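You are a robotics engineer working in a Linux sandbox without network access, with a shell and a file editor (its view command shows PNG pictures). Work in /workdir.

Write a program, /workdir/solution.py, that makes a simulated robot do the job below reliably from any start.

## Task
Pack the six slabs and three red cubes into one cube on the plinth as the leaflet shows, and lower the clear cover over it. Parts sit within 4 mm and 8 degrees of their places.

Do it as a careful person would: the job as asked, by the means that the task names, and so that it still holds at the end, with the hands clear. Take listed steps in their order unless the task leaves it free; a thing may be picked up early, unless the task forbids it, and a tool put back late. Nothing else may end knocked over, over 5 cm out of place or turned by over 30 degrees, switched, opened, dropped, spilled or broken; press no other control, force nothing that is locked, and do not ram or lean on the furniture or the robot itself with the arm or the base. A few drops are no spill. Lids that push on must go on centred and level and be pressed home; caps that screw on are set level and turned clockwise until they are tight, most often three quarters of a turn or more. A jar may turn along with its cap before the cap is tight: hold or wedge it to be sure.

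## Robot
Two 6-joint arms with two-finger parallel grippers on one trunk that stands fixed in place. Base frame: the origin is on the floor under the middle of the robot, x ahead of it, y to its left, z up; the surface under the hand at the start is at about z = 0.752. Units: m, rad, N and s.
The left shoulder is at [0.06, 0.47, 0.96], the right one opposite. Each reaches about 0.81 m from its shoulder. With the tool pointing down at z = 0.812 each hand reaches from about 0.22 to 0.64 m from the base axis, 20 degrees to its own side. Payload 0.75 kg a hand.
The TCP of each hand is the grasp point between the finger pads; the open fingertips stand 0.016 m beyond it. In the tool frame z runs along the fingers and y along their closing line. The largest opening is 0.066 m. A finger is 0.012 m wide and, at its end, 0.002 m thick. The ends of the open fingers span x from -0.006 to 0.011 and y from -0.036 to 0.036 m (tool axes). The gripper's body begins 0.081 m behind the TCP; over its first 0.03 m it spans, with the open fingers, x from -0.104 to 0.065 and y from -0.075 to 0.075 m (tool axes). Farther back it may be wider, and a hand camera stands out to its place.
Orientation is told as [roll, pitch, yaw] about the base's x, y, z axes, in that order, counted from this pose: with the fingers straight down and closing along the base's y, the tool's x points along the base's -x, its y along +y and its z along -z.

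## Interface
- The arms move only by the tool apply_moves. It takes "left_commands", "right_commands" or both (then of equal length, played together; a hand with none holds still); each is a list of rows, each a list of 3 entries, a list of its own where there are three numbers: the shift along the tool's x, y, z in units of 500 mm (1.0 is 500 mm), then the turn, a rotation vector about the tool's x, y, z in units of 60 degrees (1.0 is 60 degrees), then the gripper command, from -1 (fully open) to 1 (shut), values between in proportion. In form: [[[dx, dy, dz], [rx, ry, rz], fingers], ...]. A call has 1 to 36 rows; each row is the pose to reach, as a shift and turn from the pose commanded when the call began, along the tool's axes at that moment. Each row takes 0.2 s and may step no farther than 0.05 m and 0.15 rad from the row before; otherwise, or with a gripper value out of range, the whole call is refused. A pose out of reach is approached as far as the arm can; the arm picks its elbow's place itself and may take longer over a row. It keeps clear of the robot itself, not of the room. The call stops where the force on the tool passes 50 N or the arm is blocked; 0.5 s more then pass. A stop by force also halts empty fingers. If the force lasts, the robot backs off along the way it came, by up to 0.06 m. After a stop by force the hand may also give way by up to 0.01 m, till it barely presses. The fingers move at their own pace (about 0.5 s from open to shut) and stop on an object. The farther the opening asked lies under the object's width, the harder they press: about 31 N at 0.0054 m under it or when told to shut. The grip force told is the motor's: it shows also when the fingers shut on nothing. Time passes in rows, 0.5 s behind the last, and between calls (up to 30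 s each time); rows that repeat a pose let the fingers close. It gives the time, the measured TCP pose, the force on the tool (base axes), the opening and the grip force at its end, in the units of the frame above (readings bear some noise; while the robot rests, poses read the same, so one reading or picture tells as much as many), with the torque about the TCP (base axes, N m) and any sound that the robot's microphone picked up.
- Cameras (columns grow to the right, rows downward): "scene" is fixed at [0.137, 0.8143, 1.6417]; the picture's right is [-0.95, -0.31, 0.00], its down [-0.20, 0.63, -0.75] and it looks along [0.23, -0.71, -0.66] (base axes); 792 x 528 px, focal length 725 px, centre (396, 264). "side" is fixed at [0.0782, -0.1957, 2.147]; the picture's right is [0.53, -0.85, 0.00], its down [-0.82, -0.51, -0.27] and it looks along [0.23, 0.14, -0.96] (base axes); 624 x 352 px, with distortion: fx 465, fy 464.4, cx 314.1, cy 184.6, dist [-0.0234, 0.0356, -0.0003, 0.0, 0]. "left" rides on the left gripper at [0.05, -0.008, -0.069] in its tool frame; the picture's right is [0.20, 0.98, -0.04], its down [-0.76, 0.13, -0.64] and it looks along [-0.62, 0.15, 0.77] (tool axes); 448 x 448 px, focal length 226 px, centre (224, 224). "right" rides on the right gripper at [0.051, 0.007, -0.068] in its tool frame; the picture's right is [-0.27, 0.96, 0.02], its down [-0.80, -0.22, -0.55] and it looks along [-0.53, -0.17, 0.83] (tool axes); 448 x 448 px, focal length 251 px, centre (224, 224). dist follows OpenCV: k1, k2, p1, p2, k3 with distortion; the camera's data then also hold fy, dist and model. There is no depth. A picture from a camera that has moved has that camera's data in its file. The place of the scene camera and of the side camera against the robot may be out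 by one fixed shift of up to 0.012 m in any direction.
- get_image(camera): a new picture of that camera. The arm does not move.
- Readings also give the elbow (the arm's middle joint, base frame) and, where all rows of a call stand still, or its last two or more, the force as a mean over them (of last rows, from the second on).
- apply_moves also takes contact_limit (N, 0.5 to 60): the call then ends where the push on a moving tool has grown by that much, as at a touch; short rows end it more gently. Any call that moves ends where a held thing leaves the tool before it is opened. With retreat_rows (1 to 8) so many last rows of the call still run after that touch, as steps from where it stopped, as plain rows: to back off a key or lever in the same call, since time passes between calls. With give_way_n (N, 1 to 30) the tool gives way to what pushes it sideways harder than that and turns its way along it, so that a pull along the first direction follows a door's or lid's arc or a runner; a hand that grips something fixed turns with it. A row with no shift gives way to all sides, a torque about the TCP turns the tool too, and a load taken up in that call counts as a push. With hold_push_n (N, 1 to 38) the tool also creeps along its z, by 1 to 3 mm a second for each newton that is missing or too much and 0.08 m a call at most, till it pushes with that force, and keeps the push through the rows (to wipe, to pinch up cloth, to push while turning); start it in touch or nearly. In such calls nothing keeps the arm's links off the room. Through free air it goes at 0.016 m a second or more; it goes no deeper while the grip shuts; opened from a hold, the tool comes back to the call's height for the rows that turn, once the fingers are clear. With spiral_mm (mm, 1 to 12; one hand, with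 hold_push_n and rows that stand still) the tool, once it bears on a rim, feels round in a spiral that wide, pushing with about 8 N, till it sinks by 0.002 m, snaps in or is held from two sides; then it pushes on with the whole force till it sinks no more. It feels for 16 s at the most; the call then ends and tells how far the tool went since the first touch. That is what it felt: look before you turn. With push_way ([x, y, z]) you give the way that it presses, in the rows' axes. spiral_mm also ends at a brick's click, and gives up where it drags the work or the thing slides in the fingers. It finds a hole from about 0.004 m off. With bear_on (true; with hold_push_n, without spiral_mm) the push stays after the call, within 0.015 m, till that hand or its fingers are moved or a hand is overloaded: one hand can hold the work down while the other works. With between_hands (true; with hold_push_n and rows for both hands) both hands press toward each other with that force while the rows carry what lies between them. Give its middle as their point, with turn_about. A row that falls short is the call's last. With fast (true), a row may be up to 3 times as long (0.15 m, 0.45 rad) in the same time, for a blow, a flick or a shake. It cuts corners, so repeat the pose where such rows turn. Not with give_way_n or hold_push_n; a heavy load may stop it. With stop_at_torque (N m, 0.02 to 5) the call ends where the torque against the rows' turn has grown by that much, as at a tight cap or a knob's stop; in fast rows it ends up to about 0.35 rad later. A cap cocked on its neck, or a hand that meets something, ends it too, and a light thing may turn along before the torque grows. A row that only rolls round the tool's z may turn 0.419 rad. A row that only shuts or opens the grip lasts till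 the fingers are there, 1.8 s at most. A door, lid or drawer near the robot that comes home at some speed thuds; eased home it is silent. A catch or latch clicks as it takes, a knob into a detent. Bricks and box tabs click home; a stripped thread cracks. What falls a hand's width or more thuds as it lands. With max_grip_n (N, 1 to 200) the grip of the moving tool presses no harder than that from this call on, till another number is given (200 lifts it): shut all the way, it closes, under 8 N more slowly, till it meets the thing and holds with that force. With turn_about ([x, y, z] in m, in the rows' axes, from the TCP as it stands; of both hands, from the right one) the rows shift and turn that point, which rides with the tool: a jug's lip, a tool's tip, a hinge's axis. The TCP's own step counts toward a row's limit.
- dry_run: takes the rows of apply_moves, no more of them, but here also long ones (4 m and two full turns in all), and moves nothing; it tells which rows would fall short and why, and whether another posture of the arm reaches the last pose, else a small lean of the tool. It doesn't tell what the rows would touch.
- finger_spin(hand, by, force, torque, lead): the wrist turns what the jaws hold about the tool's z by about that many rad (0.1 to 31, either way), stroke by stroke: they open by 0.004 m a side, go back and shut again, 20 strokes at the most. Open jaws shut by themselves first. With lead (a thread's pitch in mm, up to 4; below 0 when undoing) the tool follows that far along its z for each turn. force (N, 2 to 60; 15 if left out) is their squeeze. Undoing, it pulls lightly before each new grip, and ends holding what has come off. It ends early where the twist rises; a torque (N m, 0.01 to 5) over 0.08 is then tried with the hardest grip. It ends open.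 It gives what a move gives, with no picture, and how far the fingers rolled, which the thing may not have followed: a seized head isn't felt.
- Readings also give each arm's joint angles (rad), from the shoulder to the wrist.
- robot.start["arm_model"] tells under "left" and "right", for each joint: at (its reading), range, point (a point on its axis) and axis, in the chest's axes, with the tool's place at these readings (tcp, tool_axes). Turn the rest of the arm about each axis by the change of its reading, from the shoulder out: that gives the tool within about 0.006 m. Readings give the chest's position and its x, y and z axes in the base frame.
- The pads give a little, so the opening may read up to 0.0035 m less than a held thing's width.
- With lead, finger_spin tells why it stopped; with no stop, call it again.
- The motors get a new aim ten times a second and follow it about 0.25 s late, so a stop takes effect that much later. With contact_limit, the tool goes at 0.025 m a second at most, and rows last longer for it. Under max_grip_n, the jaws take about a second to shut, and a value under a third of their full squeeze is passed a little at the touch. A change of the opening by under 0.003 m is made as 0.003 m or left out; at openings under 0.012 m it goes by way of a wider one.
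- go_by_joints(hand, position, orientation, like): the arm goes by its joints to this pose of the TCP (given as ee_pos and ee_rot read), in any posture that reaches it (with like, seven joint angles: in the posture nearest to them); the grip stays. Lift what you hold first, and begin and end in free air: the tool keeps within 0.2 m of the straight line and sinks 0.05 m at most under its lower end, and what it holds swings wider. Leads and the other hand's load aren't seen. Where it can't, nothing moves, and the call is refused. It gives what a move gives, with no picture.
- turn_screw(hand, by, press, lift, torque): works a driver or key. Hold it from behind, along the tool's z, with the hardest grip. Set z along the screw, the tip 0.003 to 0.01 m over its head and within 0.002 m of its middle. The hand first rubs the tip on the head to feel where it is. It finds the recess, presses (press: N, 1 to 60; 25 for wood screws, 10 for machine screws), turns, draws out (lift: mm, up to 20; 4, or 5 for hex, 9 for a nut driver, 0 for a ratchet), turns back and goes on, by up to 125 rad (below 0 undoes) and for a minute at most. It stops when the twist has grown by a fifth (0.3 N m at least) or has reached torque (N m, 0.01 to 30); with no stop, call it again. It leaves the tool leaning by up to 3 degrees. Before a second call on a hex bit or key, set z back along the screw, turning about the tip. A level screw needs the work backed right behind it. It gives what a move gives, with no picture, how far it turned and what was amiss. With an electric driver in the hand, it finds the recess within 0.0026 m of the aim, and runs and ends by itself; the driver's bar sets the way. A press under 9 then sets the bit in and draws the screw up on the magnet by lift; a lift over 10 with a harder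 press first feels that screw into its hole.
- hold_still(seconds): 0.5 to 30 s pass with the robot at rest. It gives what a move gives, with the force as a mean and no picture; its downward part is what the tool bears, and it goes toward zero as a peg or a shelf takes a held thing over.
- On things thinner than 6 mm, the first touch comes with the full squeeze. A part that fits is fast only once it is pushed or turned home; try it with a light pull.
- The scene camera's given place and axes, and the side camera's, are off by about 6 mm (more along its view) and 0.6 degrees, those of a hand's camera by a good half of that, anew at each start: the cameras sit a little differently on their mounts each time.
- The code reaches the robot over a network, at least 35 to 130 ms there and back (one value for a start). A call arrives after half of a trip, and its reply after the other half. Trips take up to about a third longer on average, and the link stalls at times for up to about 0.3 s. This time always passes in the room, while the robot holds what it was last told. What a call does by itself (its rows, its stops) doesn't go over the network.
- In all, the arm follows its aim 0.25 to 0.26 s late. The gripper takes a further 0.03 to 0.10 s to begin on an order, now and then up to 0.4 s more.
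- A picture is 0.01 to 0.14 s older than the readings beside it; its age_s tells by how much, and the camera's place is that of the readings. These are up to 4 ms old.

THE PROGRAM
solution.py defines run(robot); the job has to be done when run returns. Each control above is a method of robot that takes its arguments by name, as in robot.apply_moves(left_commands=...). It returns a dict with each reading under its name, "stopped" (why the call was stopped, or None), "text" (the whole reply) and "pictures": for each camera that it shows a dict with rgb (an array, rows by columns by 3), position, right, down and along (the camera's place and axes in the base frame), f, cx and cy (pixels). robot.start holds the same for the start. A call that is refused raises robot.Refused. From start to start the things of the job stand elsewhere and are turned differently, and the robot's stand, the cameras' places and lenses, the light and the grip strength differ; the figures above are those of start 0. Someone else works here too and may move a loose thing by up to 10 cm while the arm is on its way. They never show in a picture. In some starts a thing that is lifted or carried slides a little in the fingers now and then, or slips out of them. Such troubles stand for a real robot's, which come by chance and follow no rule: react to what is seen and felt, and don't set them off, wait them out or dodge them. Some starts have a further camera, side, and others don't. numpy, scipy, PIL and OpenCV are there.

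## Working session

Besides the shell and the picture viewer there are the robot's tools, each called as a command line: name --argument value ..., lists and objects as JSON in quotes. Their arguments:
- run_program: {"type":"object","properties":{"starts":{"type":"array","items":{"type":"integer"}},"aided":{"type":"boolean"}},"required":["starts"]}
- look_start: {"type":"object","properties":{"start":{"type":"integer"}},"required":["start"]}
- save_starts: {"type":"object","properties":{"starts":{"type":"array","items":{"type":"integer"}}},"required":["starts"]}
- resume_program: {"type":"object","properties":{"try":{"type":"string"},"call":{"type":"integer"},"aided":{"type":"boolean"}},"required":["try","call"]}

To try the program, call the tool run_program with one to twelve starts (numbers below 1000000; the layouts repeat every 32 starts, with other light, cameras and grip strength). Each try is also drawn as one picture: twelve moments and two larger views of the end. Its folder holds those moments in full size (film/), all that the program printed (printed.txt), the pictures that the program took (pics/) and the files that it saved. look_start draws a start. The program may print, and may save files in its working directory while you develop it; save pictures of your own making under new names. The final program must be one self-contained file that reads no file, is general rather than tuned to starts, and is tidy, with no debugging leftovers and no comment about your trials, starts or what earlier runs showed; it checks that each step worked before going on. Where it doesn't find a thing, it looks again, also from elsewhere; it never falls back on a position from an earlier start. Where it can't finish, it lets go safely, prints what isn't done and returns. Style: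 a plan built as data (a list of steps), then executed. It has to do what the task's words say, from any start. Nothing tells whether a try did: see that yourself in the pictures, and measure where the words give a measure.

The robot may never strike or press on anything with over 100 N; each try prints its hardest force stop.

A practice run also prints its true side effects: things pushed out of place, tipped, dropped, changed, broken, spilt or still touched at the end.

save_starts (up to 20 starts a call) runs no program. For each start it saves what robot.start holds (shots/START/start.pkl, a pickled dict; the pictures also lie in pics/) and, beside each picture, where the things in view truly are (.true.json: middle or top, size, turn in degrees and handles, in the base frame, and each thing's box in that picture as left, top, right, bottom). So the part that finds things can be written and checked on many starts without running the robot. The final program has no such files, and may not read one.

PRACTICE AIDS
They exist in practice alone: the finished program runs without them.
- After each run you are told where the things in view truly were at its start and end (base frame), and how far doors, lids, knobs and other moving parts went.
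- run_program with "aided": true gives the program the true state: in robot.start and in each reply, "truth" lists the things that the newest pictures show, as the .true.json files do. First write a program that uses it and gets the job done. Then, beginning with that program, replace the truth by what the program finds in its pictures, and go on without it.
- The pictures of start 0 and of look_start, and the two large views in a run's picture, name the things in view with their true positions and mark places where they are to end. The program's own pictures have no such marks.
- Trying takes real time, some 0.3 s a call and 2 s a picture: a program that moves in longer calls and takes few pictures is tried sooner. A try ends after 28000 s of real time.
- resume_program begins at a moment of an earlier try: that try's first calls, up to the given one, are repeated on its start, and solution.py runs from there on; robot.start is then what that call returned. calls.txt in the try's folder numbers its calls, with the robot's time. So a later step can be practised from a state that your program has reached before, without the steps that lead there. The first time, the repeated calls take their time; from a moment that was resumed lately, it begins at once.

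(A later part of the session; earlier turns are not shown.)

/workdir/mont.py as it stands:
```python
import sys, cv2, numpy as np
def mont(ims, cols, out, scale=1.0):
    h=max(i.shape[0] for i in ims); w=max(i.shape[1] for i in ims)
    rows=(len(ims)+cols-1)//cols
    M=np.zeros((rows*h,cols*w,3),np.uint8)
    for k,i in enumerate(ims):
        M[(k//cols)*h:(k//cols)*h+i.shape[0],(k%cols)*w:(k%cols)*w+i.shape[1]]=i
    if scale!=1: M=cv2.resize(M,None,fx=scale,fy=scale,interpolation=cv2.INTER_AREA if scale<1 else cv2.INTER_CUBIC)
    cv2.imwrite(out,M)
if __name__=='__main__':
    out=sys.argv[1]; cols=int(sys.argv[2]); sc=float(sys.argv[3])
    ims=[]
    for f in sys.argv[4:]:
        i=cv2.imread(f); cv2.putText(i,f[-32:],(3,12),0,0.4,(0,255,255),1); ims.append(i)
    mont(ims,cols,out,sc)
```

View /workdir/tmp/a.png

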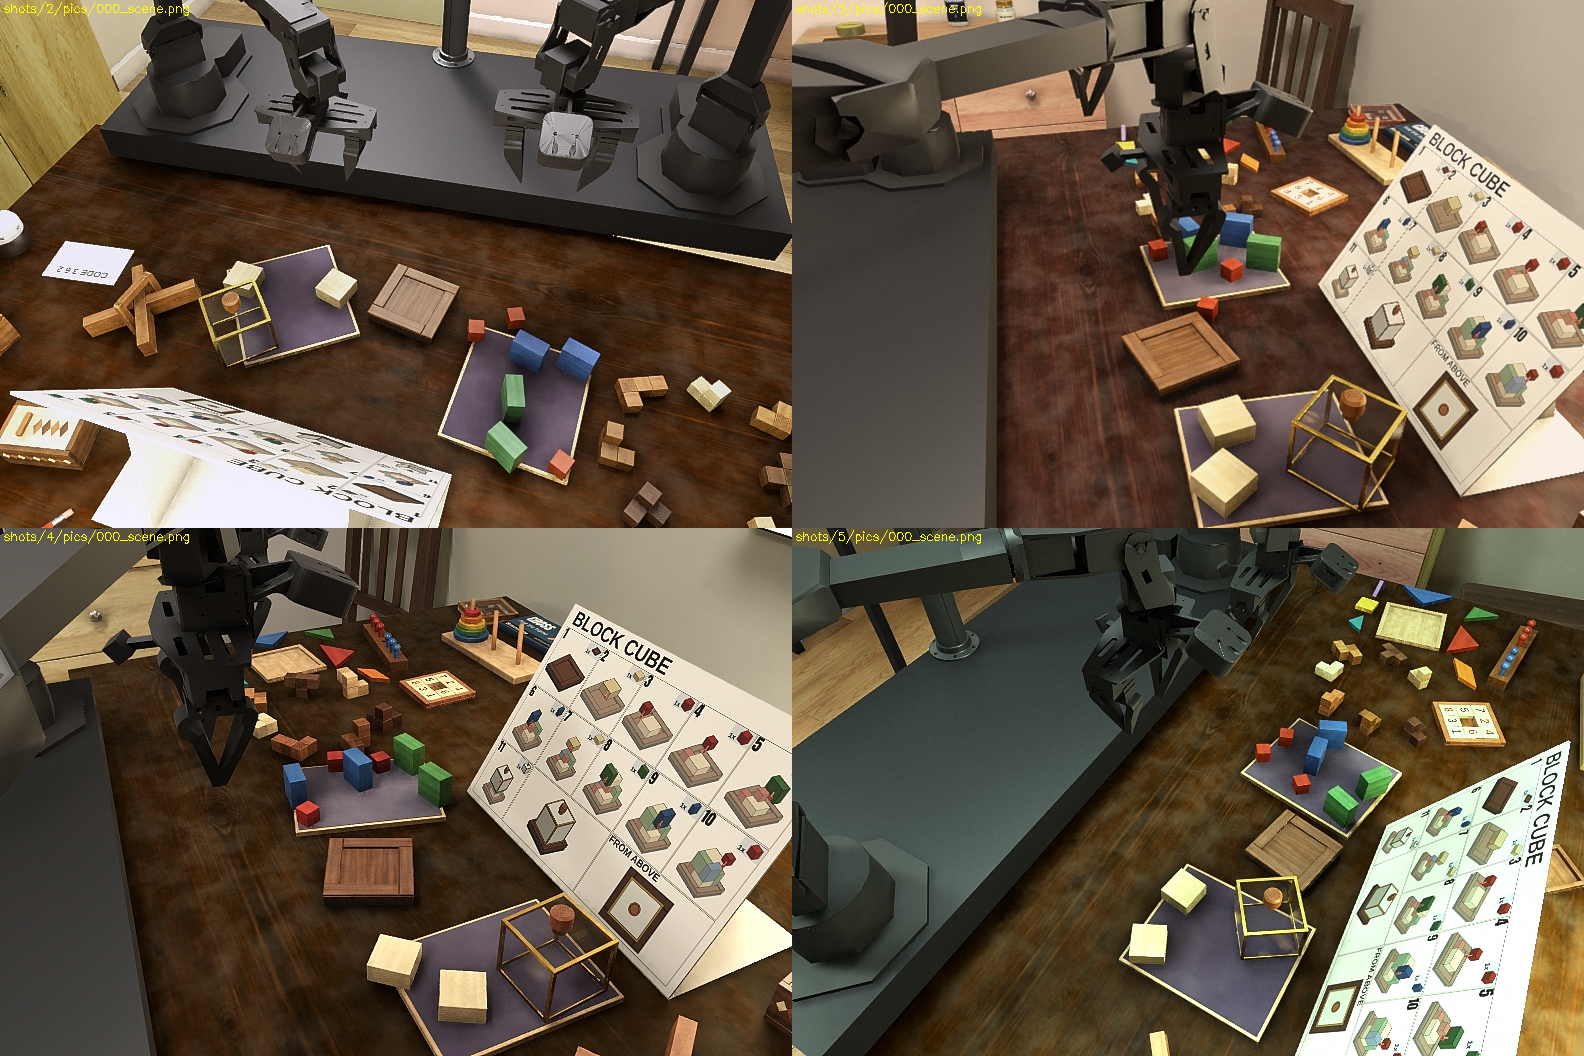

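View /workdir/tmp/b.png

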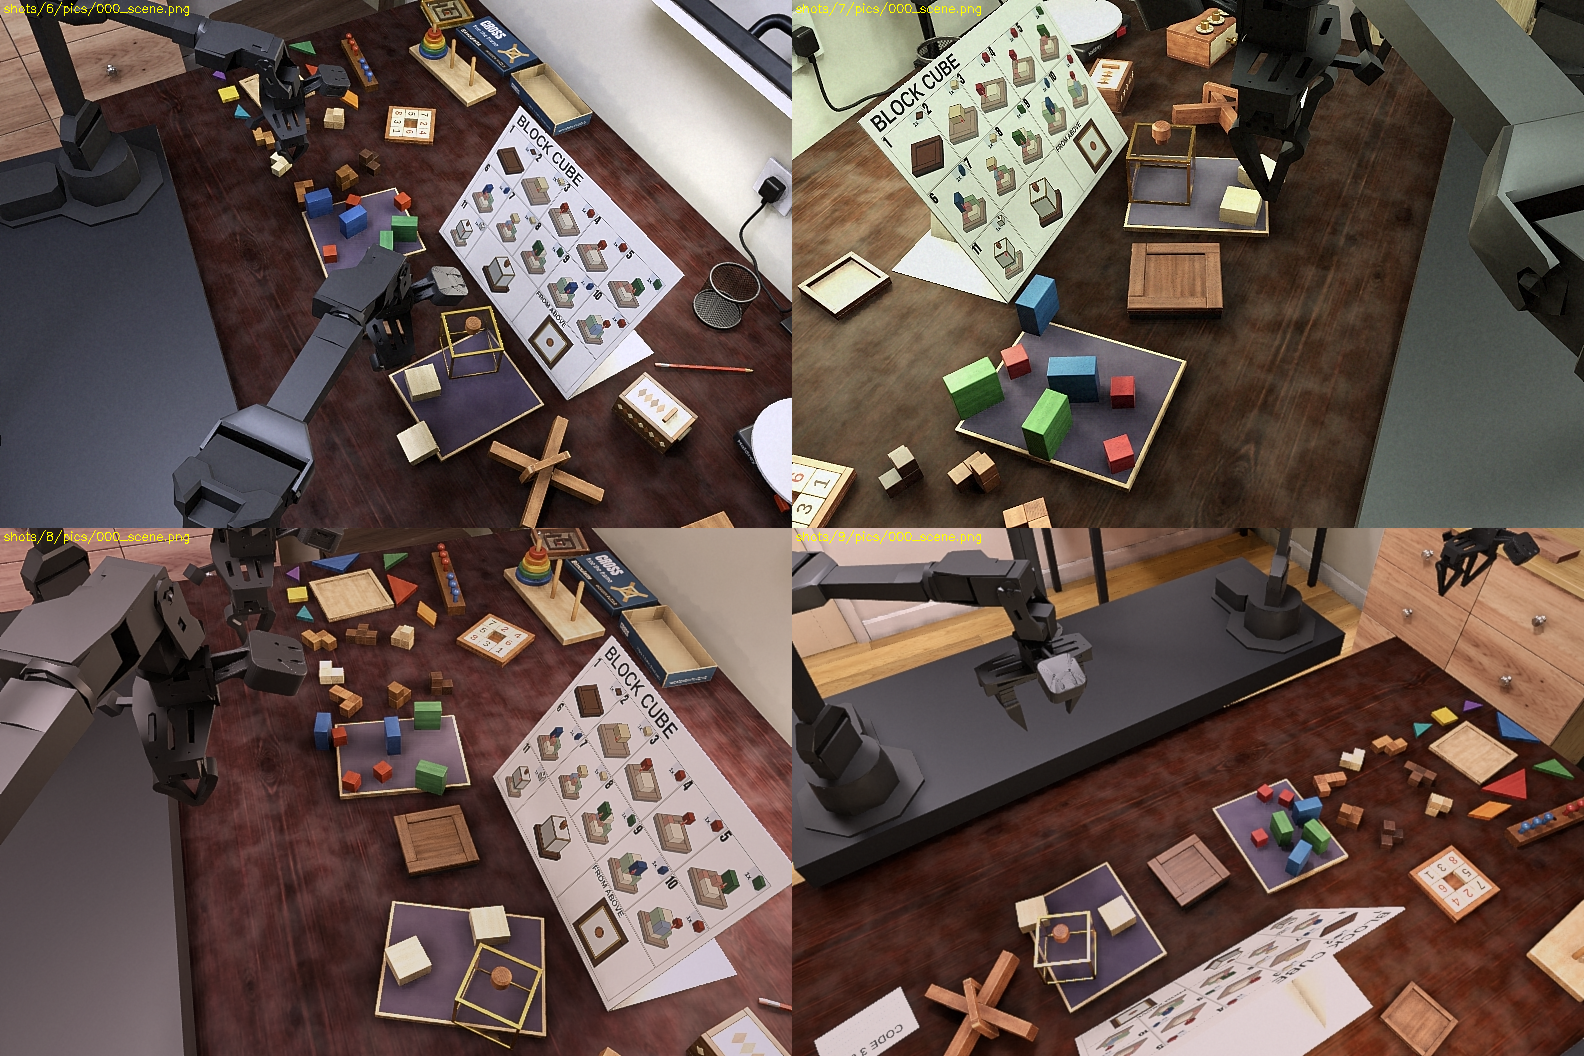

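```bash
cd /workdir; python3 - <<'E'
import cv2, numpy as np
i=cv2.imread('shots/4/pics/000_scene.png')
src=np.float32([[575,76],[850,222],[668,469],[467,262]])
H=cv2.getPerspectiveTransform(src,np.float32([[0,0],[1500,0],[1500,1050],[0,1050]]))
cv2.imwrite('tmp/a.png',cv2.warpPerspective(i,H,(1500,1050),flags=cv2.INTER_CUBIC))
E
python3 mont.py tmp/b.png 4 0.9 shots/{1,2,3,4,5,6,7,8,9,10,11,12}/pics/000_right.png
```

```text
(no output)
```

View /workdir/tmp/a.png

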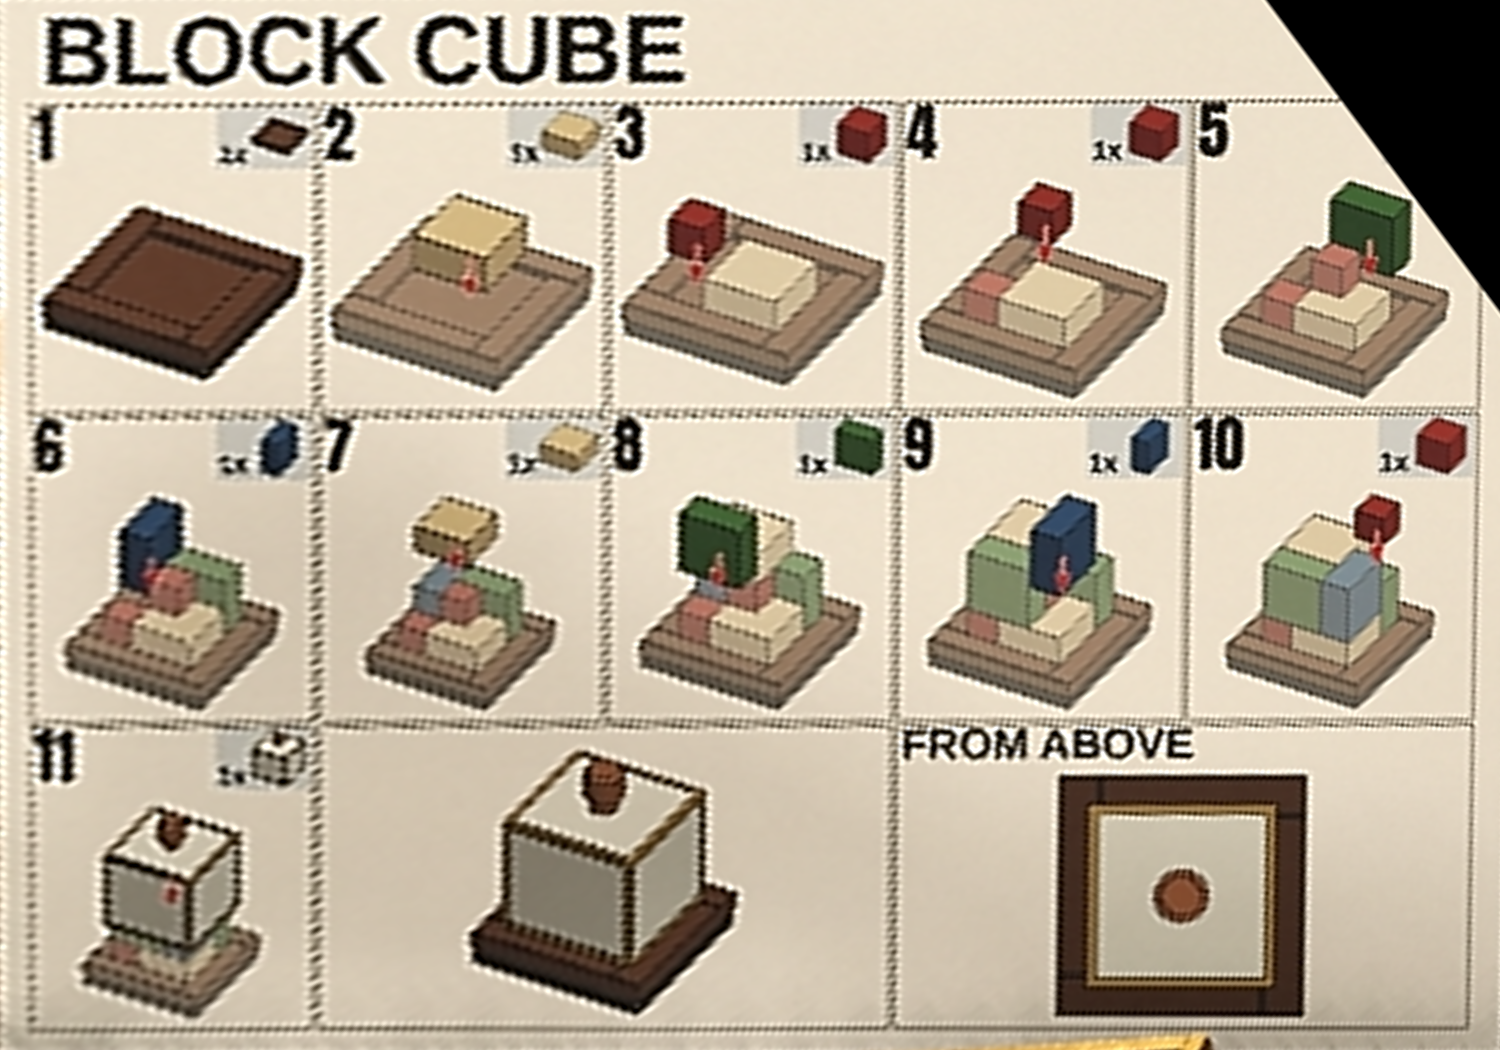

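View /workdir/tmp/b.png

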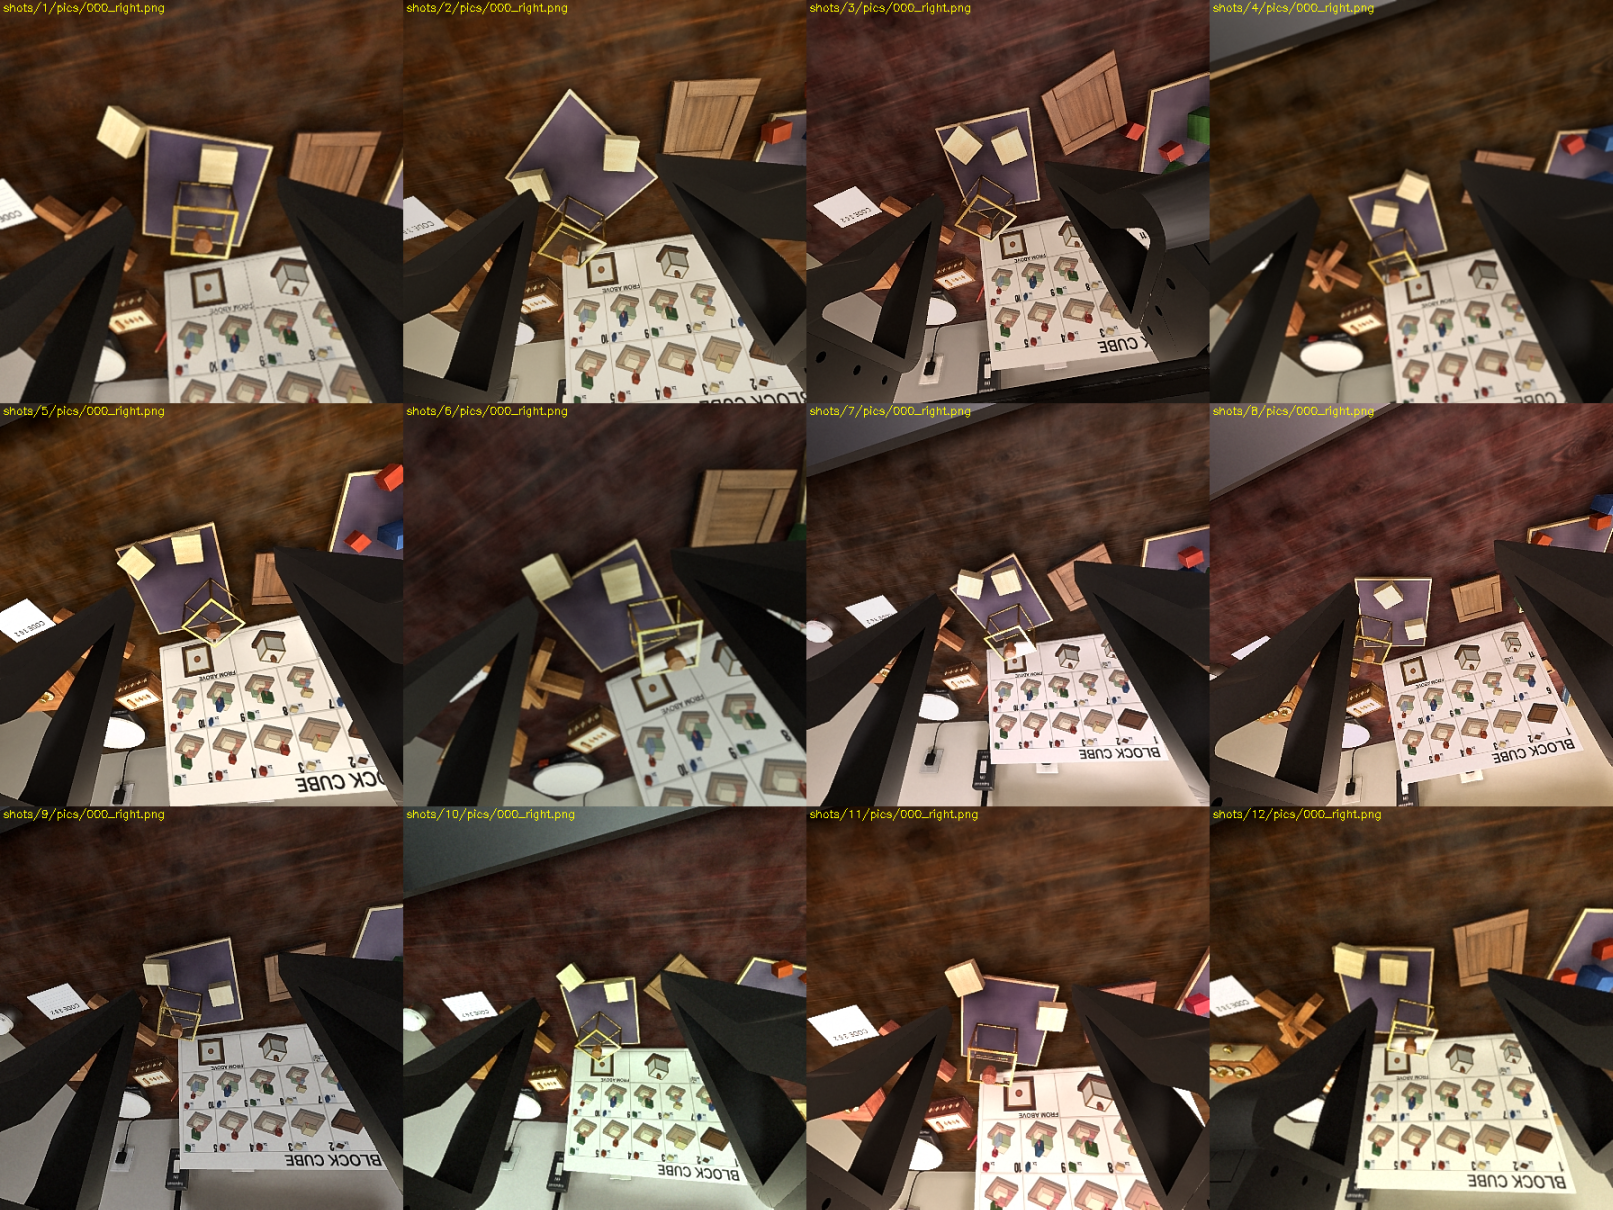

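```bash
cd /workdir; mkdir -p exp; cat > exp/base.py <<'E'
import numpy as np, pickle, time
from scipy.spatial.transform import Rotation as Rot
DOWN=np.diag([-1.,1,-1])
def rv(v): return Rot.from_rotvec(v).as_matrix()
def lg(R): return Rot.from_matrix(R).as_rotvec()
def ori(yaw,lean=0.0): return rv([0,0,yaw])@rv([0,-lean,0])@DOWN
class Rig:
    def __init__(s,robot):
        s.r=robot; s.last=robot.start; s.log=[]; s.cmd={}; s.g={}
        for h in('left','right'):
            s.cmd[h]=s.pose(h); s.g[h]=-1.0
        s.rec('start',robot.start)
    def rec(s,tag,o):
        s.last=o if 'left_ee_pos' in o else s.last
        d=dict(o); d['pictures']={c:dict(p) for c,p in (o.get('pictures') or {}).items()} if tag.startswith(('pic','start')) else list((o.get('pictures') or {}).keys())
        s.log.append(dict(tag=tag,o=d,cmd=dict(s.cmd),g=dict(s.g)))
    def pose(s,h):
        return np.array(s.last[h+'_ee_pos']),Rot.from_euler('xyz',s.last[h+'_ee_rot']).as_matrix()@DOWN
    def move(s,h,p=None,R=None,g=None,step=0.03,hold=0,tag='move',**kw):
        p0,R0=s.cmd[h]
        p=p0 if p is None else np.array(p,float); R=R0 if R is None else R
        if g is not None: s.g[h]=g
        d=R0.T@(p-p0); w=lg(R0.T@R)
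        n=int(max(1,np.ceil(np.linalg.norm(d)/step),np.ceil(np.linalg.norm(w)/0.12)))
        rows=[[list(d*min(1,k/n)/0.5),list(w*min(1,k/n)/np.radians(60)),s.g[h]] for k in range(1,n+1+hold)]
        o=s.r.apply_moves(**{h+'_commands':rows},**kw)
        s.cmd[h]=(p,R); s.rec(tag,o)
        q,Q=s.pose(h)
        print(tag,h,'t',o['clock'],'cmd',np.round(p*1000,1),'err',np.round((q-p)*1000,1),np.round(np.degrees(lg(Q@R.T)),2),'F',o[h+'_ft_force'],o[h+'_joint angles'],o[h+'_grip_width'],o['stopped'] or '')
        return o
    def pic(s,c,tag=''):
        o=s.r.get_image(camera=c); s.rec('pic '+c+' '+tag,o); return o
    def save(s): pickle.dump(s.log,open('log.pkl','wb'))
E
cat exp/base.py > solution.py; cat >> solution.py <<'E'
def run(robot):
    g=Rig(robot); D=np.radians
    try:
        t=time.time()
        o=g.move('right',[0.36,-0.25,0.95],ori(D(30))); print(o['text'],list(o.keys()),time.time()-t)
        o=g.pic('right'); print(o['text'],list(o.keys()),time.time()-t)
        print(robot.dry_run(right_commands=[[[-0.8,0,0],[0,0,0],-1]]))
        for p,y,l in [([0.42,0.25,0.95],-30,0),([0.48,0.2,0.90],-30,0),([0.48,0.2,0.90],40,0),([0.48,0.2,0.90],-110,0),([0.42,0.08,0.90],-45,0),([0.475,0.0,0.86],-45,20),([0.48,-0.005,0.82],-5,25),([0.48,-0.005,0.82],-95,25)]:
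            g.move('left',p,ori(D(y),D(l))); g.pic('left')
        g.pic('scene'); g.pic('right')
        p=np.array([0.48,-0.005,0.83]); g.move('left',p)
        for ax in range(3):
            for sgn in (1,-1):
                for k in range(8):
                    p=p+np.eye(3)[ax]*0.001*sgn; g.move('left',p,tag='small')
        for gg in (0,1):
            g.move('left',g=gg,hold=3); g.pic('left')
        g.move('left',[0.42,0.08,0.92],ori(D(-45)),g=-1); g.move('left',[0.35,0.35,0.97],ori(0))
        for p,y,l in [([0.45,-0.2,0.93],30,0),([0.45,-0.2,0.93],-40,0),([0.45,-0.2,0.93],110,0),([0.519,-0.256,0.91],25,0),([0.42,-0.08,0.92],45,0),([0.475,-0.01,0.86],45,20),([0.48,-0.005,0.82],-5,25),([0.48,-0.005,0.82],85,25)]:
            g.move('right',p,ori(D(y),D(l))); g.pic('right')
        g.pic('scene')
    finally: g.save()
E
```

```text
(no output)
```

run_program --starts '[0]' --aided true

```text
start 0: the program ran to its end; ended at 100 s after 93 calls; force stops 0; side effects: none; picture: runs/003_start0/film.png
truly, at the start (base frame, m): cube puzzle plinth middle [0.483, -0.007, 0.764], turned -95.0 degrees; cream slab middle [0.491, -0.121, 0.773], turned -77.0 degrees; red cube middle [0.435, 0.195, 0.775], turned 65.0 degrees; red cube middle [0.431, 0.13, 0.775], turned -50.0 degrees; green slab middle [0.608, 0.157, 0.787], turned -92.0 degrees; blue slab middle [0.505, 0.229, 0.787], turned 69.0 degrees; cream slab middle [0.424, -0.233, 0.775], turned 77.0 degrees; green slab middle [0.591, 0.075, 0.787], turned 173.0 degrees; blue slab middle [0.434, 0.257, 0.787], turned 52.0 degrees; red cube middle [0.607, 0.213, 0.775], turned 166.0 degrees; clear cover middle [0.519, -0.256, 0.815], turned 85.0 degrees; yellow square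 middle [0.471, 0.678, 0.757], turned -52.0 degrees; purple small triangle middle [0.475, 0.753, 0.757], turned -12.0 degrees; purple parts board middle [0.485, -0.215, 0.758], turned -92.0 degrees; teal small triangle middle [0.471, 0.603, 0.766], turned -82.0 degrees; blue large triangle middle [0.58, 0.761, 0.757], turned -89.0 degrees
truly, at the end (base frame, m): cube puzzle plinth middle [0.493, -0.015, 0.764], turned -105.0 degrees; cream slab middle [0.491, -0.121, 0.773], turned -77.0 degrees; red cube middle [0.435, 0.195, 0.775], turned 65.0 degrees; red cube middle [0.431, 0.13, 0.775], turned -50.0 degrees; green slab middle [0.608, 0.157, 0.787], turned -92.0 degrees; blue slab middle [0.505, 0.229, 0.787], turned 69.0 degrees; cream slab middle [0.424, -0.233, 0.775], turned 77.0 degrees; green slab middle [0.591, 0.075, 0.787], turned 173.0 degrees; blue slab middle [0.434, 0.257, 0.787], turned 52.0 degrees; red cube middle [0.607, 0.213, 0.775], turned 166.0 degrees; clear cover middle [0.519, -0.256, 0.815], turned 85.0 degrees; purple parts board middle [0.515, 0.165, 0.758], turned -101.0 degrees; purple parts board middle [0.485, -0.215, 0.758], turned -92.0 degrees; small corner cube piece middle [0.473, 0.406, 0.763], turned -59.0 degrees; ell-shaped cube piece middle [0.505, 0.33, 0.763], turned -46.0 degrees; block cube leaflet middle [0.755, -0.11, 0.883], turned -92.0 degrees
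5] 0.0661 
small left t 65.5 cmd [480.  -5. 833.] err [  0.7   7.4 -19.1] [2.09 0.67 0.03] F [4.2, -3.2, -0.2] [0.737, 1.03, 0.0, 0.761, 0.358, 1.134, -1.035] 0.0661 
small left t 66.4 cmd [480.  -5. 832.] err [  0.4   7.1 -19. ] [2.08 0.56 0.19] F [6.8, -5.7, -0.6] [0.737, 1.03, 0.0, 0.764, 0.358, 1.131, -1.035] 0.0661 
small left t 67.2 cmd [480.  -5. 831.] err [  0.7   7.  -18.2] [2.07 0.46 0.13] F [7.3, -5.5, 0.3] [0.737, 1.03, 0.0, 0.766, 0.358, 1.127, -1.035] 0.0661 
small left t 68.1 cmd [480.  -5. 830.] err [  1.    7.5 -18.5] [2.07 0.46 0.24] F [7.0, -6.2, 0.2] [0.737, 1.03, 0.0, 0.77, 0.358, 1.124, -1.037] 0.0661 
move left t 69.7 cmd [480.  -5. 830.] err [  0.5   7.3 -18.8] [2.23 0.34 0.17] F [-1.7, 1.3, -0.1] [0.74, 1.03, 0.0, 0.77, 0.353, 1.124, -1.033] 0.0331 
move left t 71.5 cmd [480.  -5. 830.] err [  0.    6.3 -18.9] [1.96 0.52 0.1 ] F [7.4, -6.6, 0.6] [0.74, 1.03, 0.0, 0.771, 0.36, 1.121, -1.037] 0.0 
move left t 74.1 cmd [420.  80. 920.] err [  0.2   5.8 -30.3] [ 2.8   1.49 -0.35] F [0.3, 0.5, -3.6] [0.822, 0.721, 0.0, 1.038, -0.014, 1.435, 0.033] 0.0661 
move left t 76.7 cmd [350. 350. 970.] err [ 2.5 -1.5 -5.4] [ 1.26  0.28 -0.52] F [5.8, -2.0, -0.7] [0.405, -0.077, 0.0, 1.983, -0.019, 1.25, 0.401] 0.0661 
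move right t 78.2 cmd [ 450. -200.  930.] err [-3.5  0.1  2.9] [ 0.36 -0.06 -0.03] F [-6.6, -4.3, -1.3] [0.607, 0.433, 0.0, 1.389, 0.005, 1.316, 0.082] 0.0661 
move right t 81.2 cmd [ 450. -200.  930.] err [-1.   0.4  3.2] [ 0.49 -0.04  0.41] F [-0.3, -0.2, 0.6] [0.604, 0.44, 0.0, 1.377, 0.009, 1.319, 1.293] 0.0661 
move right t 86.3 cmd [ 450. -200.  930.] err [-0.5  0.2  3.2] [ 0.58 -0.09 -0.39] F [-0.2, 0.6, 1.3] [0.604, 0.44, 0.0, 1.377, 0.005, 1.318, -1.311] 0.0661 
move right t 90.0 cmd [ 519. -256.  910.] err [-2.2  2.1  2.6] [0.47 0.22 0.21] F [-7.3, -3.6, -0.3] [0.438, 0.576, 0.0, 1.22, 0.009, 1.347, -0.005] 0.0661 
move right t 92.3 cmd [420. -80. 920.] err [-0.3  0.7  2.7] [ 0.2   0.04 -0.19] F [-5.5, -6.7, -0.3] [0.826, 0.67, 0.0, 1.019, 0.003, 1.45, 0.042] 0.0661 
move right t 93.9 cmd [475. -10. 860.] err [-1.3 -3.1  1.7] [-0.45  0.45 -0.19] F [-7.2, -7.9, 0.3] [0.841, 0.813, 0.0, 1.0, -0.024, 0.99, 0.07] 0.0661 
move right t 96.3 cmd [480.  -5. 820.] err [ 1.7 -1.1  2.9] [0.28 0.17 0.02] F [-7.5, -11.7, 0.3] [0.948, 1.014, 0.0, 0.771, -0.401, 1.154, 1.162] 0.0661 
move right t 99.9 cmd [480.  -5. 820.] err [-1.8  2.   3.9] [ 0.31 -0.18 -0.28] F [-8.7, -6.4, 2.0] [0.75, 0.916, 0.0, 0.963, 0.353, 0.953, -0.892] 0.0661
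```

```bash
cd /workdir; ls runs/003_start0 runs/003_start0/pics | head -70 | tr '\n' ' '; cut -c1-330 runs/003_start0/printed.txt | head -95 | sed 's/0.0661 *$//' 
```

```text
runs/003_start0: calls.txt film film.png log.pkl pics printed.txt solution.py  runs/003_start0/pics: 000_left.json 000_left.png 000_right.json 000_right.png 000_scene.json 000_scene.png 000_side.json 000_side.png 002_right.json 002_right.png 006_left.json 006_left.png 008_left.json 008_left.png 010_left.json 010_left.png 013_left.json 013_left.png 015_left.json 015_left.png 017_left.json 017_left.png 020_left.json 020_left.png 022_left.json 022_left.png 023_scene.json 023_scene.png 024_right.json 024_right.png 083_left.json 083_left.png 085_left.json 085_left.png 090_right.json 090_right.png 093_right.json 093_right.png 096_right.json 096_right.png 098_right.json 098_right.png 101_right.json 101_right.png 103_right.json 103_right.png 105_right.json 105_right.png 108_right.json 108_right.png 109_scene.json 109_scene.png move right t 1.8 cmd [ 360. -250.  950.] err [-0.7  2.4 -3.8] [-0.46  0.79 -0.21] F [4.6, 4.6, -0.6] [0.637, 0.12, 0.0, 1.808, 0.002, 1.23, 0.115] 
clock: 1.8
left_ee_pos: [0.3201, 0.7261, 1.056]
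left_ee_rot: [-0.027, 0.028, 0.0]
left_ft_force: [0.2, 0.4, 1.9]
left_torque: [-0.09, 0.08, 0.03]
left_grip_width: 
left_finger_force: 0.1
left_joint angles: [-0.778, 0.044, 0.0, 1.532, 0.0, 1.604, -0.778]
left_elbow: [0.1121, 0.5208, 1.257]
right_ee_pos: [0.3593, -0.2476, 0.9462]
right_ee_rot: [0.0, 0.016, 0.52]
right_ft_force: [4.6, 4.6, -0.6]
right_torque: [-0.1, 0.08, -0.02]
right_grip_width: 
right_finger_force: 0.0
right_joint angles: [0.637, 0.12, 0.0, 1.808, 0.002, 1.23, 0.115]
right_elbow: [0.1359, -0.4132, 1.2511]
right joints allow a turn about the tool's z of: [2.967, -3.142]
chest position: [-0.0001, 0.0, 0.96]
chest axes: [[1.0, 0.0, 0.0], [0.0, 1.0, 0.0], [0.0, 0.0, 1.0]] ['stopped', 'text', 'clock', 'left_ee_pos', 'left_ee_rot', 'left_ft_force', 'left_torque', 'left_grip_width', 'left_finger_force', 'left_joint angles', 'left_elbow', 'right_ee_pos', 'right_ee_rot', 'right_ft_force', 'right_torque', 'right_grip_width', 'right_finger_
taken ['stopped', 'text', 'taken', 'truth', 'pictures'] 1.4171836376190186
{'stopped': None, 'text': 'right hand would fall short: row 1 (row 1: the arm is stretched; short by 0.198 m and 0.0 rad; no clear posture reaches the last pose from here)', 'right hand would fall short': 'row 1 (row 1: the arm is stretched; short by 0.198 m and 0.0 rad; no clear posture reaches the last pose from here)', 'truth
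move left t 6.2 cmd [420. 250. 950.] err [-1.8  5.8 -2.5] [1.14 0.14 0.2 ] F [-5.8, 3.9, -2.4] [0.546, 0.255, 0.0, 1.614, -0.016, 1.286, 0.03] 
move left t 7.7 cmd [480. 200. 900.] err [-1.1  5.1 -3.9] [1.13 0.01 0.2 ] F [-7.6, 5.5, -1.7] [0.571, 0.564, 0.0, 1.299, -0.017, 1.292, 0.054] 
move left t 10.7 cmd [480. 200. 900.] err [ 0.   3.9 -4.5] [ 1.26  0.01 -0.4 ] F [-2.8, 2.7, 1.3] [0.572, 0.571, 0.0, 1.288, -0.019, 1.295, 1.267] 
move left t 15.9 cmd [480. 200. 900.] err [ 1.2  3.5 -4.4] [ 1.34 -0.18  0.28] F [2.1, -1.4, 2.0] [0.572, 0.572, 0.0, 1.285, -0.023, 1.295, -1.337] 
move left t 18.7 cmd [420.  80. 900.] err [ 2.5  5.2 -6.7] [ 1.25 -0.45 -0.33] F [-6.6, 7.8, -1.3] [0.822, 0.691, 0.0, 1.082, -0.021, 1.381, 0.035] 
move left t 20.3 cmd [475.   0. 860.] err [ 1.1  8.6 -9.7] [1.98 0.37 0.07] F [-7.9, 9.0, 0.1] [0.85, 0.866, 0.0, 0.937, -0.045, 1.023, 0.079] 
move left t 22.3 cmd [480.  -5. 820.] err [  1.5   7.7 -10.9] [ 1.57  0.04 -0.06] F [-8.3, 11.2, 1.0] [0.942, 1.007, 0.0, 0.833, -0.391, 1.061, 0.998] 
move left t 25.9 cmd [480.  -5. 820.] err [ 0.3  5.1 -9.4] [ 1.72 -0.31  0.25] F [-7.8, 7.1, 1.7] [0.742, 1.023, 0.0, 0.789, 0.356, 1.098, -1.038] 
move left t 27.2 cmd [480.  -5. 830.] err [ -1.5   6.5 -18.4] [ 1.84  0.42 -0.2 ] F [-8.3, 6.4, -0.7] [0.74, 1.023, 0.0, 0.784, 0.361, 1.115, -1.042] 
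small left t 28.0 cmd [481.  -5. 830.] err [ -1.6   6.3 -16.7] [ 1.77  0.27 -0.07] F [-8.2, 7.9, -0.5] [0.74, 1.023, 0.0, 0.78, 0.361, 1.117, -1.042] 
small left t 28.9 cmd [482.  -5. 830.] err [ -0.2   4.5 -10.9] [ 1.33 -0.12  0.  ] F [-10.9, 10.4, 0.0] [0.738, 1.023, 0.0, 0.763, 0.361, 1.126, -1.04] 
small left t 29.7 cmd [483.  -5. 830.] err [ -1.1   4.4 -10.7] [ 1.33 -0.12 -0.11] F [-10.9, 9.8, -0.3] [0.738, 1.023, 0.0, 0.761, 0.361, 1.126, -1.04] 
small left t 30.5 cmd [484.  -5. 830.] err [ -1.    5.1 -10.4] [ 1.33 -0.12  0.  ] F [-11.7, 9.9, 1.2] [0.737, 1.025, 0.0, 0.756, 0.361, 1.129, -1.04] 
small left t 31.4 cmd [485.  -5. 830.] err [ -1.6   5.2 -10. ] [ 1.33 -0.12  0.  ] F [-11.4, 9.1, 0.6] [0.737, 1.026, 0.0, 0.752, 0.361, 1.131, -1.04] 
small left t 32.2 cmd [486.  -5. 830.] err [ -0.9   4.7 -11.1] [ 1.33 -0.12 -0.11] F [-10.7, 9.4, 1.6] [0.735, 1.037, 0.0, 0.735, 0.36, 1.14, -1.038] 
small left t 33.1 cmd [487.  -5. 830.] err [-0.1  4.5 -9.5] [ 1.33 -0.12 -0.11] F [-11.4, 9.5, -0.4] [0.733, 1.044, 0.0, 0.716, 0.36, 1.15, -1.037] 
small left t 33.9 cmd [488.  -5. 830.] err [ -0.6   4.5 -10.4] [ 1.33 -0.12 -0.11] F [-11.4, 10.0, 0.1] [0.733, 1.047, 0.0, 0.71, 0.36, 1.152, -1.037] 
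small left t 34.8 cmd [487.  -5. 830.] err [  0.5   4.5 -10.4] [ 1.33 -0.12 -0.11] F [-11.7, 9.6, 0.1] [0.733, 1.047, 0.0, 0.71, 0.36, 1.152, -1.037] 
small left t 35.6 cmd [486.  -5. 830.] err [  1.5   4.5 -10.4] [ 1.33 -0.12  0.  ] F [-3.5, 3.8, 1.3] [0.733, 1.047, 0.0, 0.71, 0.358, 1.152, -1.035] 
small left t 36.4 cmd [485.  -5. 830.] err [  2.    5.  -13.2] [1.52 0.08 0.08] F [5.2, -4.0, 1.0] [0.733, 1.047, 0.0, 0.717, 0.358, 1.147, -1.035] 
small left t 37.3 cmd [484.  -5. 830.] err [  1.7   6.5 -16.3] [1.71 0.33 0.19] F [6.8, -4.7, 0.6] [0.733, 1.049, 0.0, 0.728, 0.358, 1.143, -1.035] 
small left t 38.1 cmd [483.  -5. 830.] err [  1.1   7.8 -20.5] [2.02 0.57 0.31] F [7.6, -7.3, -1.1] [0.733, 1.049, 0.0, 0.74, 0.358, 1.138, -1.035] 
small left t 39.0 cmd [482.  -5. 830.] err [  1.2   7.5 -21.8] [2.03 0.67 0.26] F [7.8, -6.9, -0.8] [0.735, 1.049, 0.0, 0.744, 0.358, 1.134, -1.035] 
small left t 39.8 cmd [481.  -5. 830.] err [ -0.2   9.3 -27.6] [2.52 1.06 0.31] F [9.8, -7.9, -1.8] [0.735, 1.049, 0.0, 0.761, 0.358, 1.127, -1.035] 
small left t 40.9 cmd [480.  -5. 830.] err [ -0.4   8.8 -28.6] [2.58 1.16 0.32] F [11.7, -8.7, -1.7] [0.737, 1.049, 0.0, 0.764, 0.358, 1.126, -1.035] 
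small left t 41.7 cmd [480.  -4. 830.] err [ -1.6   8.9 -31.4] [2.82 1.3  0.2 ] F [10.9, -9.8, -1.6] [0.737, 1.049, 0.0, 0.773, 0.358, 1.122, -1.037] 
small left t 42.5 cmd [480.  -3. 830.] err [ -2.6   9.2 -34.3] [3.01 1.5  0.28] F [12.0, -10.6, -2.7] [0.737, 1.049, 0.0, 0.784, 0.36, 1.117, -1.038] 
small left t 43.4 cmd [480.  -2. 830.] err [ -2.8   8.2 -34.4] [3.01 1.5  0.16] F [11.4, -11.0, -2.6] [0.737, 1.047, 0.0, 0.785, 0.36, 1.117, -1.04] 
small left t 44.4 cmd [480.  -1. 830.] err [ -3.5   8.4 -34.3] [ 3.01  1.49 -0.06] F [9.1, -8.8, -2.7] [0.737, 1.042, 0.0, 0.798, 0.361, 1.114, -1.047] 
small left t 45.3 cmd [480.   0. 830.] err [ -3.4   8.5 -34.9] [ 3.14  1.59 -0.11] F [11.2, -11.0, -2.5] [0.735, 1.04, 0.0, 0.803, 0.361, 1.112, -1.051] 
small left t 46.1 cmd [480.   1. 830.] err [ -3.2   7.7 -34.9] [ 3.14  1.59 -0.11] F [10.3, -11.1, -2.4] [0.735, 1.04, 0.0, 0.803, 0.361, 1.112, -1.051] 
small left t 47.0 cmd [480.   2. 830.] err [ -4.4   8.  -34.8] [ 3.14  1.59 -0.22] F [11.8, -10.5, -3.0] [0.733, 1.031, 0.0, 0.819, 0.363, 1.105, -1.054] 
small left t 47.8 cmd [480.   3. 830.] err [ -4.2   7.5 -34.7] [ 3.14  1.59 -0.11] F [12.0, -10.0, -2.1] [0.733, 1.03, 0.0, 0.82, 0.363, 1.105, -1.056] 
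small left t 48.6 cmd [480.   2. 830.] err [ -4.2   8.4 -34.4] [ 3.14  1.59 -0.11] F [4.6, -2.9, -3.1] [0.733, 1.03, 0.0, 0.82, 0.363, 1.105, -1.056] 
small left t 49.5 cmd [480.   1. 830.] err [ -4.2   9.4 -34.4] [ 3.14  1.59 -0.11] F [3.6, -3.4, -2.6] [0.733, 1.03, 0.0, 0.82, 0.363, 1.105, -1.056] 
small left t 50.3 cmd [480.   0. 830.] err [ -4.2  10.4 -34.4] [ 3.14  1.59 -0.11] F [1.0, -0.2, -3.2] [0.733, 1.03, 0.0, 0.82, 0.363, 1.105, -1.056] 
small left t 51.2 cmd [480.  -1. 830.] err [ -3.1  10.5 -32.8] [ 2.95  1.34 -0.05] F [-3.0, 2.8, -2.4] [0.733, 1.03, 0.0, 0.815, 0.363, 1.105, -1.056] 
small left t 52.0 cmd [480.  -2. 830.] err [ -2.5  11.  -31.5] [ 2.82  1.24 -0.07] F [-4.2, 2.7, -1.5] [0.733, 1.03, 0.0, 0.812, 0.363, 1.105, -1.054] 
small left t 52.9 cmd [480.  -3. 830.] err [ -1.9  11.1 -29.8] [2.59 1.16 0.09] F [-4.3, 4.0, -1.7] [0.733, 1.03, 0.0, 0.805, 0.363, 1.108, -1.051] 
small left t 53.7 cmd [480.  -4. 830.] err [ -2.    9.9 -27.3] [2.41 1.12 0.05] F [-4.5, 3.6, -2.1] [0.735, 1.03, 0.0, 0.798, 0.363, 1.11, -1.047] 
small left t 54.6 cmd [480.  -5. 830.] err [ -1.2  10.1 -25. ] [2.28 0.92 0.15] F [-6.1, 5.3, -0.6] [0.735, 1.03, 0.0, 0.791, 0.363, 1.114, -1.045] 
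small left t 55.4 cmd [480.  -5. 831.] err [  1.    8.3 -20.6] [1.96 0.57 0.08] F [-6.5, 6.2, -0.8] [0.737, 1.03, 0.0, 0.775, 0.361, 1.121, -1.04] 
small left t 56.3 cmd [480.  -5. 832.] err [  0.7   8.4 -21.6] [2.08 0.56 0.08] F [-4.9, 4.9, -2.0] [0.737, 1.03, 0.0, 0.775, 0.361, 1.122, -1.04] 
small left t 57.1 cmd [480.  -5. 833.] err [  0.7   8.4 -22.6] [2.08 0.61 0.06] F [-2.4, 1.7, -1.2] [0.737, 1.03, 0.0, 0.775, 0.361, 1.122, -1.04] 
small left t 57.9 cmd [480.  -5. 834.] err [  0.6   8.3 -22. ] [2.08 0.62 0.17] F [-6.6, 7.0, -1.4] [0.737, 1.03, 0.0, 0.768, 0.36, 1.129, -1.038] 
small left t 58.8 cmd [480.  -5. 835.] err [  0.1   7.5 -22.9] [2.08 0.62 0.17] F [-4.0, 4.5, -0.2] [0.737, 1.03, 0.0, 0.768, 0.36, 1.129, -1.037] 
small left t 59.6 cmd [480.  -5. 836.] err [  0.1   7.6 -23.4] [2.15 0.77 0.1 ] F [1.8, -1.8, -1.6] [0.737, 1.03, 0.0, 0.766, 0.358, 1.133, -1.035] 
small left t 60.5 cmd [480.  -5. 837.] err [  0.    7.6 -24.4] [2.15 0.77 0.1 ] F [2.2, -1.6, -1.5] [0.737, 1.03, 0.0, 0.766, 0.358, 1.133, -1.035] 
small left t 61.3 cmd [480.  -5. 838.] err [ -0.1   7.7 -25.4] [2.15 0.77 0.1 ] F [0.7, -0.7, -1.1] [0.738, 1.03, 0.0, 0.766, 0.358, 1.134, -1.035] 
small left t 62.2 cmd [480.  -5. 837.] err [ -0.2   7.7 -23.5] [ 2.15  0.77 -0.01] F [-6.5, 6.4, -0.9] [0.737, 1.03, 0.0, 0.763, 0.358, 1.138, -1.035] 
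small left t 63.0 cmd [480.  -5. 836.] err [  0.1   7.5 -22.3] [ 2.15  0.77 -0.01] F [7.3, -5.2, 0.5] [0.737, 1.03, 0.0, 0.761, 0.358, 1.138, -1.035] 
small left t 63.9 cmd [480.  -5. 835.] err [  0.1   7.5 -21.3] [ 2.15  0.77 -0.01] F [6.4, -5.6, -0.3] [0.737, 1.03, 0.0, 0.761, 0.358, 1.138, -1.035] 
small left t 64.7 cmd [480.  -5. 834.] err [  0.2   7.4 -20.3] [2.14 0.66 0.03] F [4.6, -4.2, 0.4] [0.737, 1.03, 0.0, 0.761, 0.358, 1.136, -1.035] 
small left t 65.5 cmd [480.  -5. 833.] err [  0.7   7.4 -19.1] [2.09 0.67 0.03] F [4.2, -3.2, -0.2] [0.737, 1.03, 0.0, 0.761, 0.358, 1.134, -1.035] 
small left t 66.4 cmd [480.  -5. 832.] err [  0.4   7.1 -19. ] [2.08 0.56 0.19] F [6.8, -5.7, -0.6] [0.737, 1.03, 0.0, 0.764, 0.358, 1.131, -1.035] 
small left t 67.2 cmd [480.  -5. 831.] err [  0.7   7.  -18.2] [2.07 0.46 0.13] F [7.3, -5.5, 0.3] [0.737, 1.03, 0.0, 0.766, 0.358, 1.127, -1.035] 
small left t 68.1 cmd [480.  -5. 830.] err [  1.    7.5 -18.5] [2.07 0.46 0.24] F [7.0, -6.2, 0.2] [0.737, 1.03, 0.0, 0.77, 0.358, 1.124, -1.037] 
move left t 69.7 cmd [480.  -5. 830.] err [  0.5   7.3 -18.8] [2.23 0.34 0.17] F [-1.7, 1.3, -0.1] [0.74, 1.03, 0.0, 0.77, 0.353, 1.124, -1.033] 0.0331 
move left t 71.5 cmd [480.  -5. 830.] err [  0.    6.3 -18.9] [1.96 0.52 0.1 ] F [7.4, -6.6, 0.6] [0.74, 1.03, 0.0, 0.771, 0.36, 1.121, -1.037] 0.0 
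move left t 74.1 cmd [420.  80. 920.] err [  0.2   5.8 -30.3] [ 2.8   1.49 -0.35] F [0.3, 0.5, -3.6] [0.822, 0.721, 0.0, 1.038, -0.014, 1.435, 0.033] 
move left t 76.7 cmd [350. 350. 970.] err [ 2.5 -1.5 -5.4] [ 1.26  0.28 -0.52] F [5.8, -2.0, -0.7] [0.405, -0.077, 0.0, 1.983, -0.019, 1.25, 0.401] 
move right t 78.2 cmd [ 450. -200.  930.] err [-3.5  0.1  2.9] [ 0.36 -0.06 -0.03] F [-6.6, -4.3, -1.3] [0.607, 0.433, 0.0, 1.389, 0.005, 1.316, 0.082] 
move right t 81.2 cmd [ 450. -200.  930.] err [-1.   0.4  3.2] [ 0.49 -0.04  0.41] F [-0.3, -0.2, 0.6] [0.604, 0.44, 0.0, 1.377, 0.009, 1.319, 1.293] 
move right t 86.3 cmd [ 450. -200.  930.] err [-0.5  0.2  3.2] [ 0.58 -0.09 -0.39] F [-0.2, 0.6, 1.3] [0.604, 0.44, 0.0, 1.377, 0.005, 1.318, -1.311] 
move right t 90.0 cmd [ 519. -256.  910.] err [-2.2  2.1  2.6] [0.47 0.22 0.21] F [-7.3, -3.6, -0.3] [0.438, 0.576, 0.0, 1.22, 0.009, 1.347, -0.005] 
move right t 92.3 cmd [420. -80. 920.] err [-0.3  0.7  2.7] [ 0.2   0.04 -0.19] F [-5.5, -6.7, -0.3] [0.826, 0.67, 0.0, 1.019, 0.003, 1.45, 0.042] 
move right t 93.9 cmd [475. -10. 860.] err [-1.3 -3.1  1.7] [-0.45  0.45 -0.19] F [-7.2, -7.9, 0.3] [0.841, 0.813, 0.0, 1.0, -0.024, 0.99, 0.07] 
move right t 96.3 cmd [480.  -5. 820.] err [ 1.7 -1.1  2.9] [0.28 0.17 0.02] F [-7.5, -11.7, 0.3] [0.948, 1.014, 0.0, 0.771, -0.401, 1.154, 1.162] 
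move right t 99.9 cmd [480.  -5. 820.] err [-1.8  2.   3.9] [ 0.31 -0.18 -0.28] F [-8.7, -6.4, 2.0] [0.75, 0.916, 0.0, 0.963, 0.353, 0.953, -0.892] 
```

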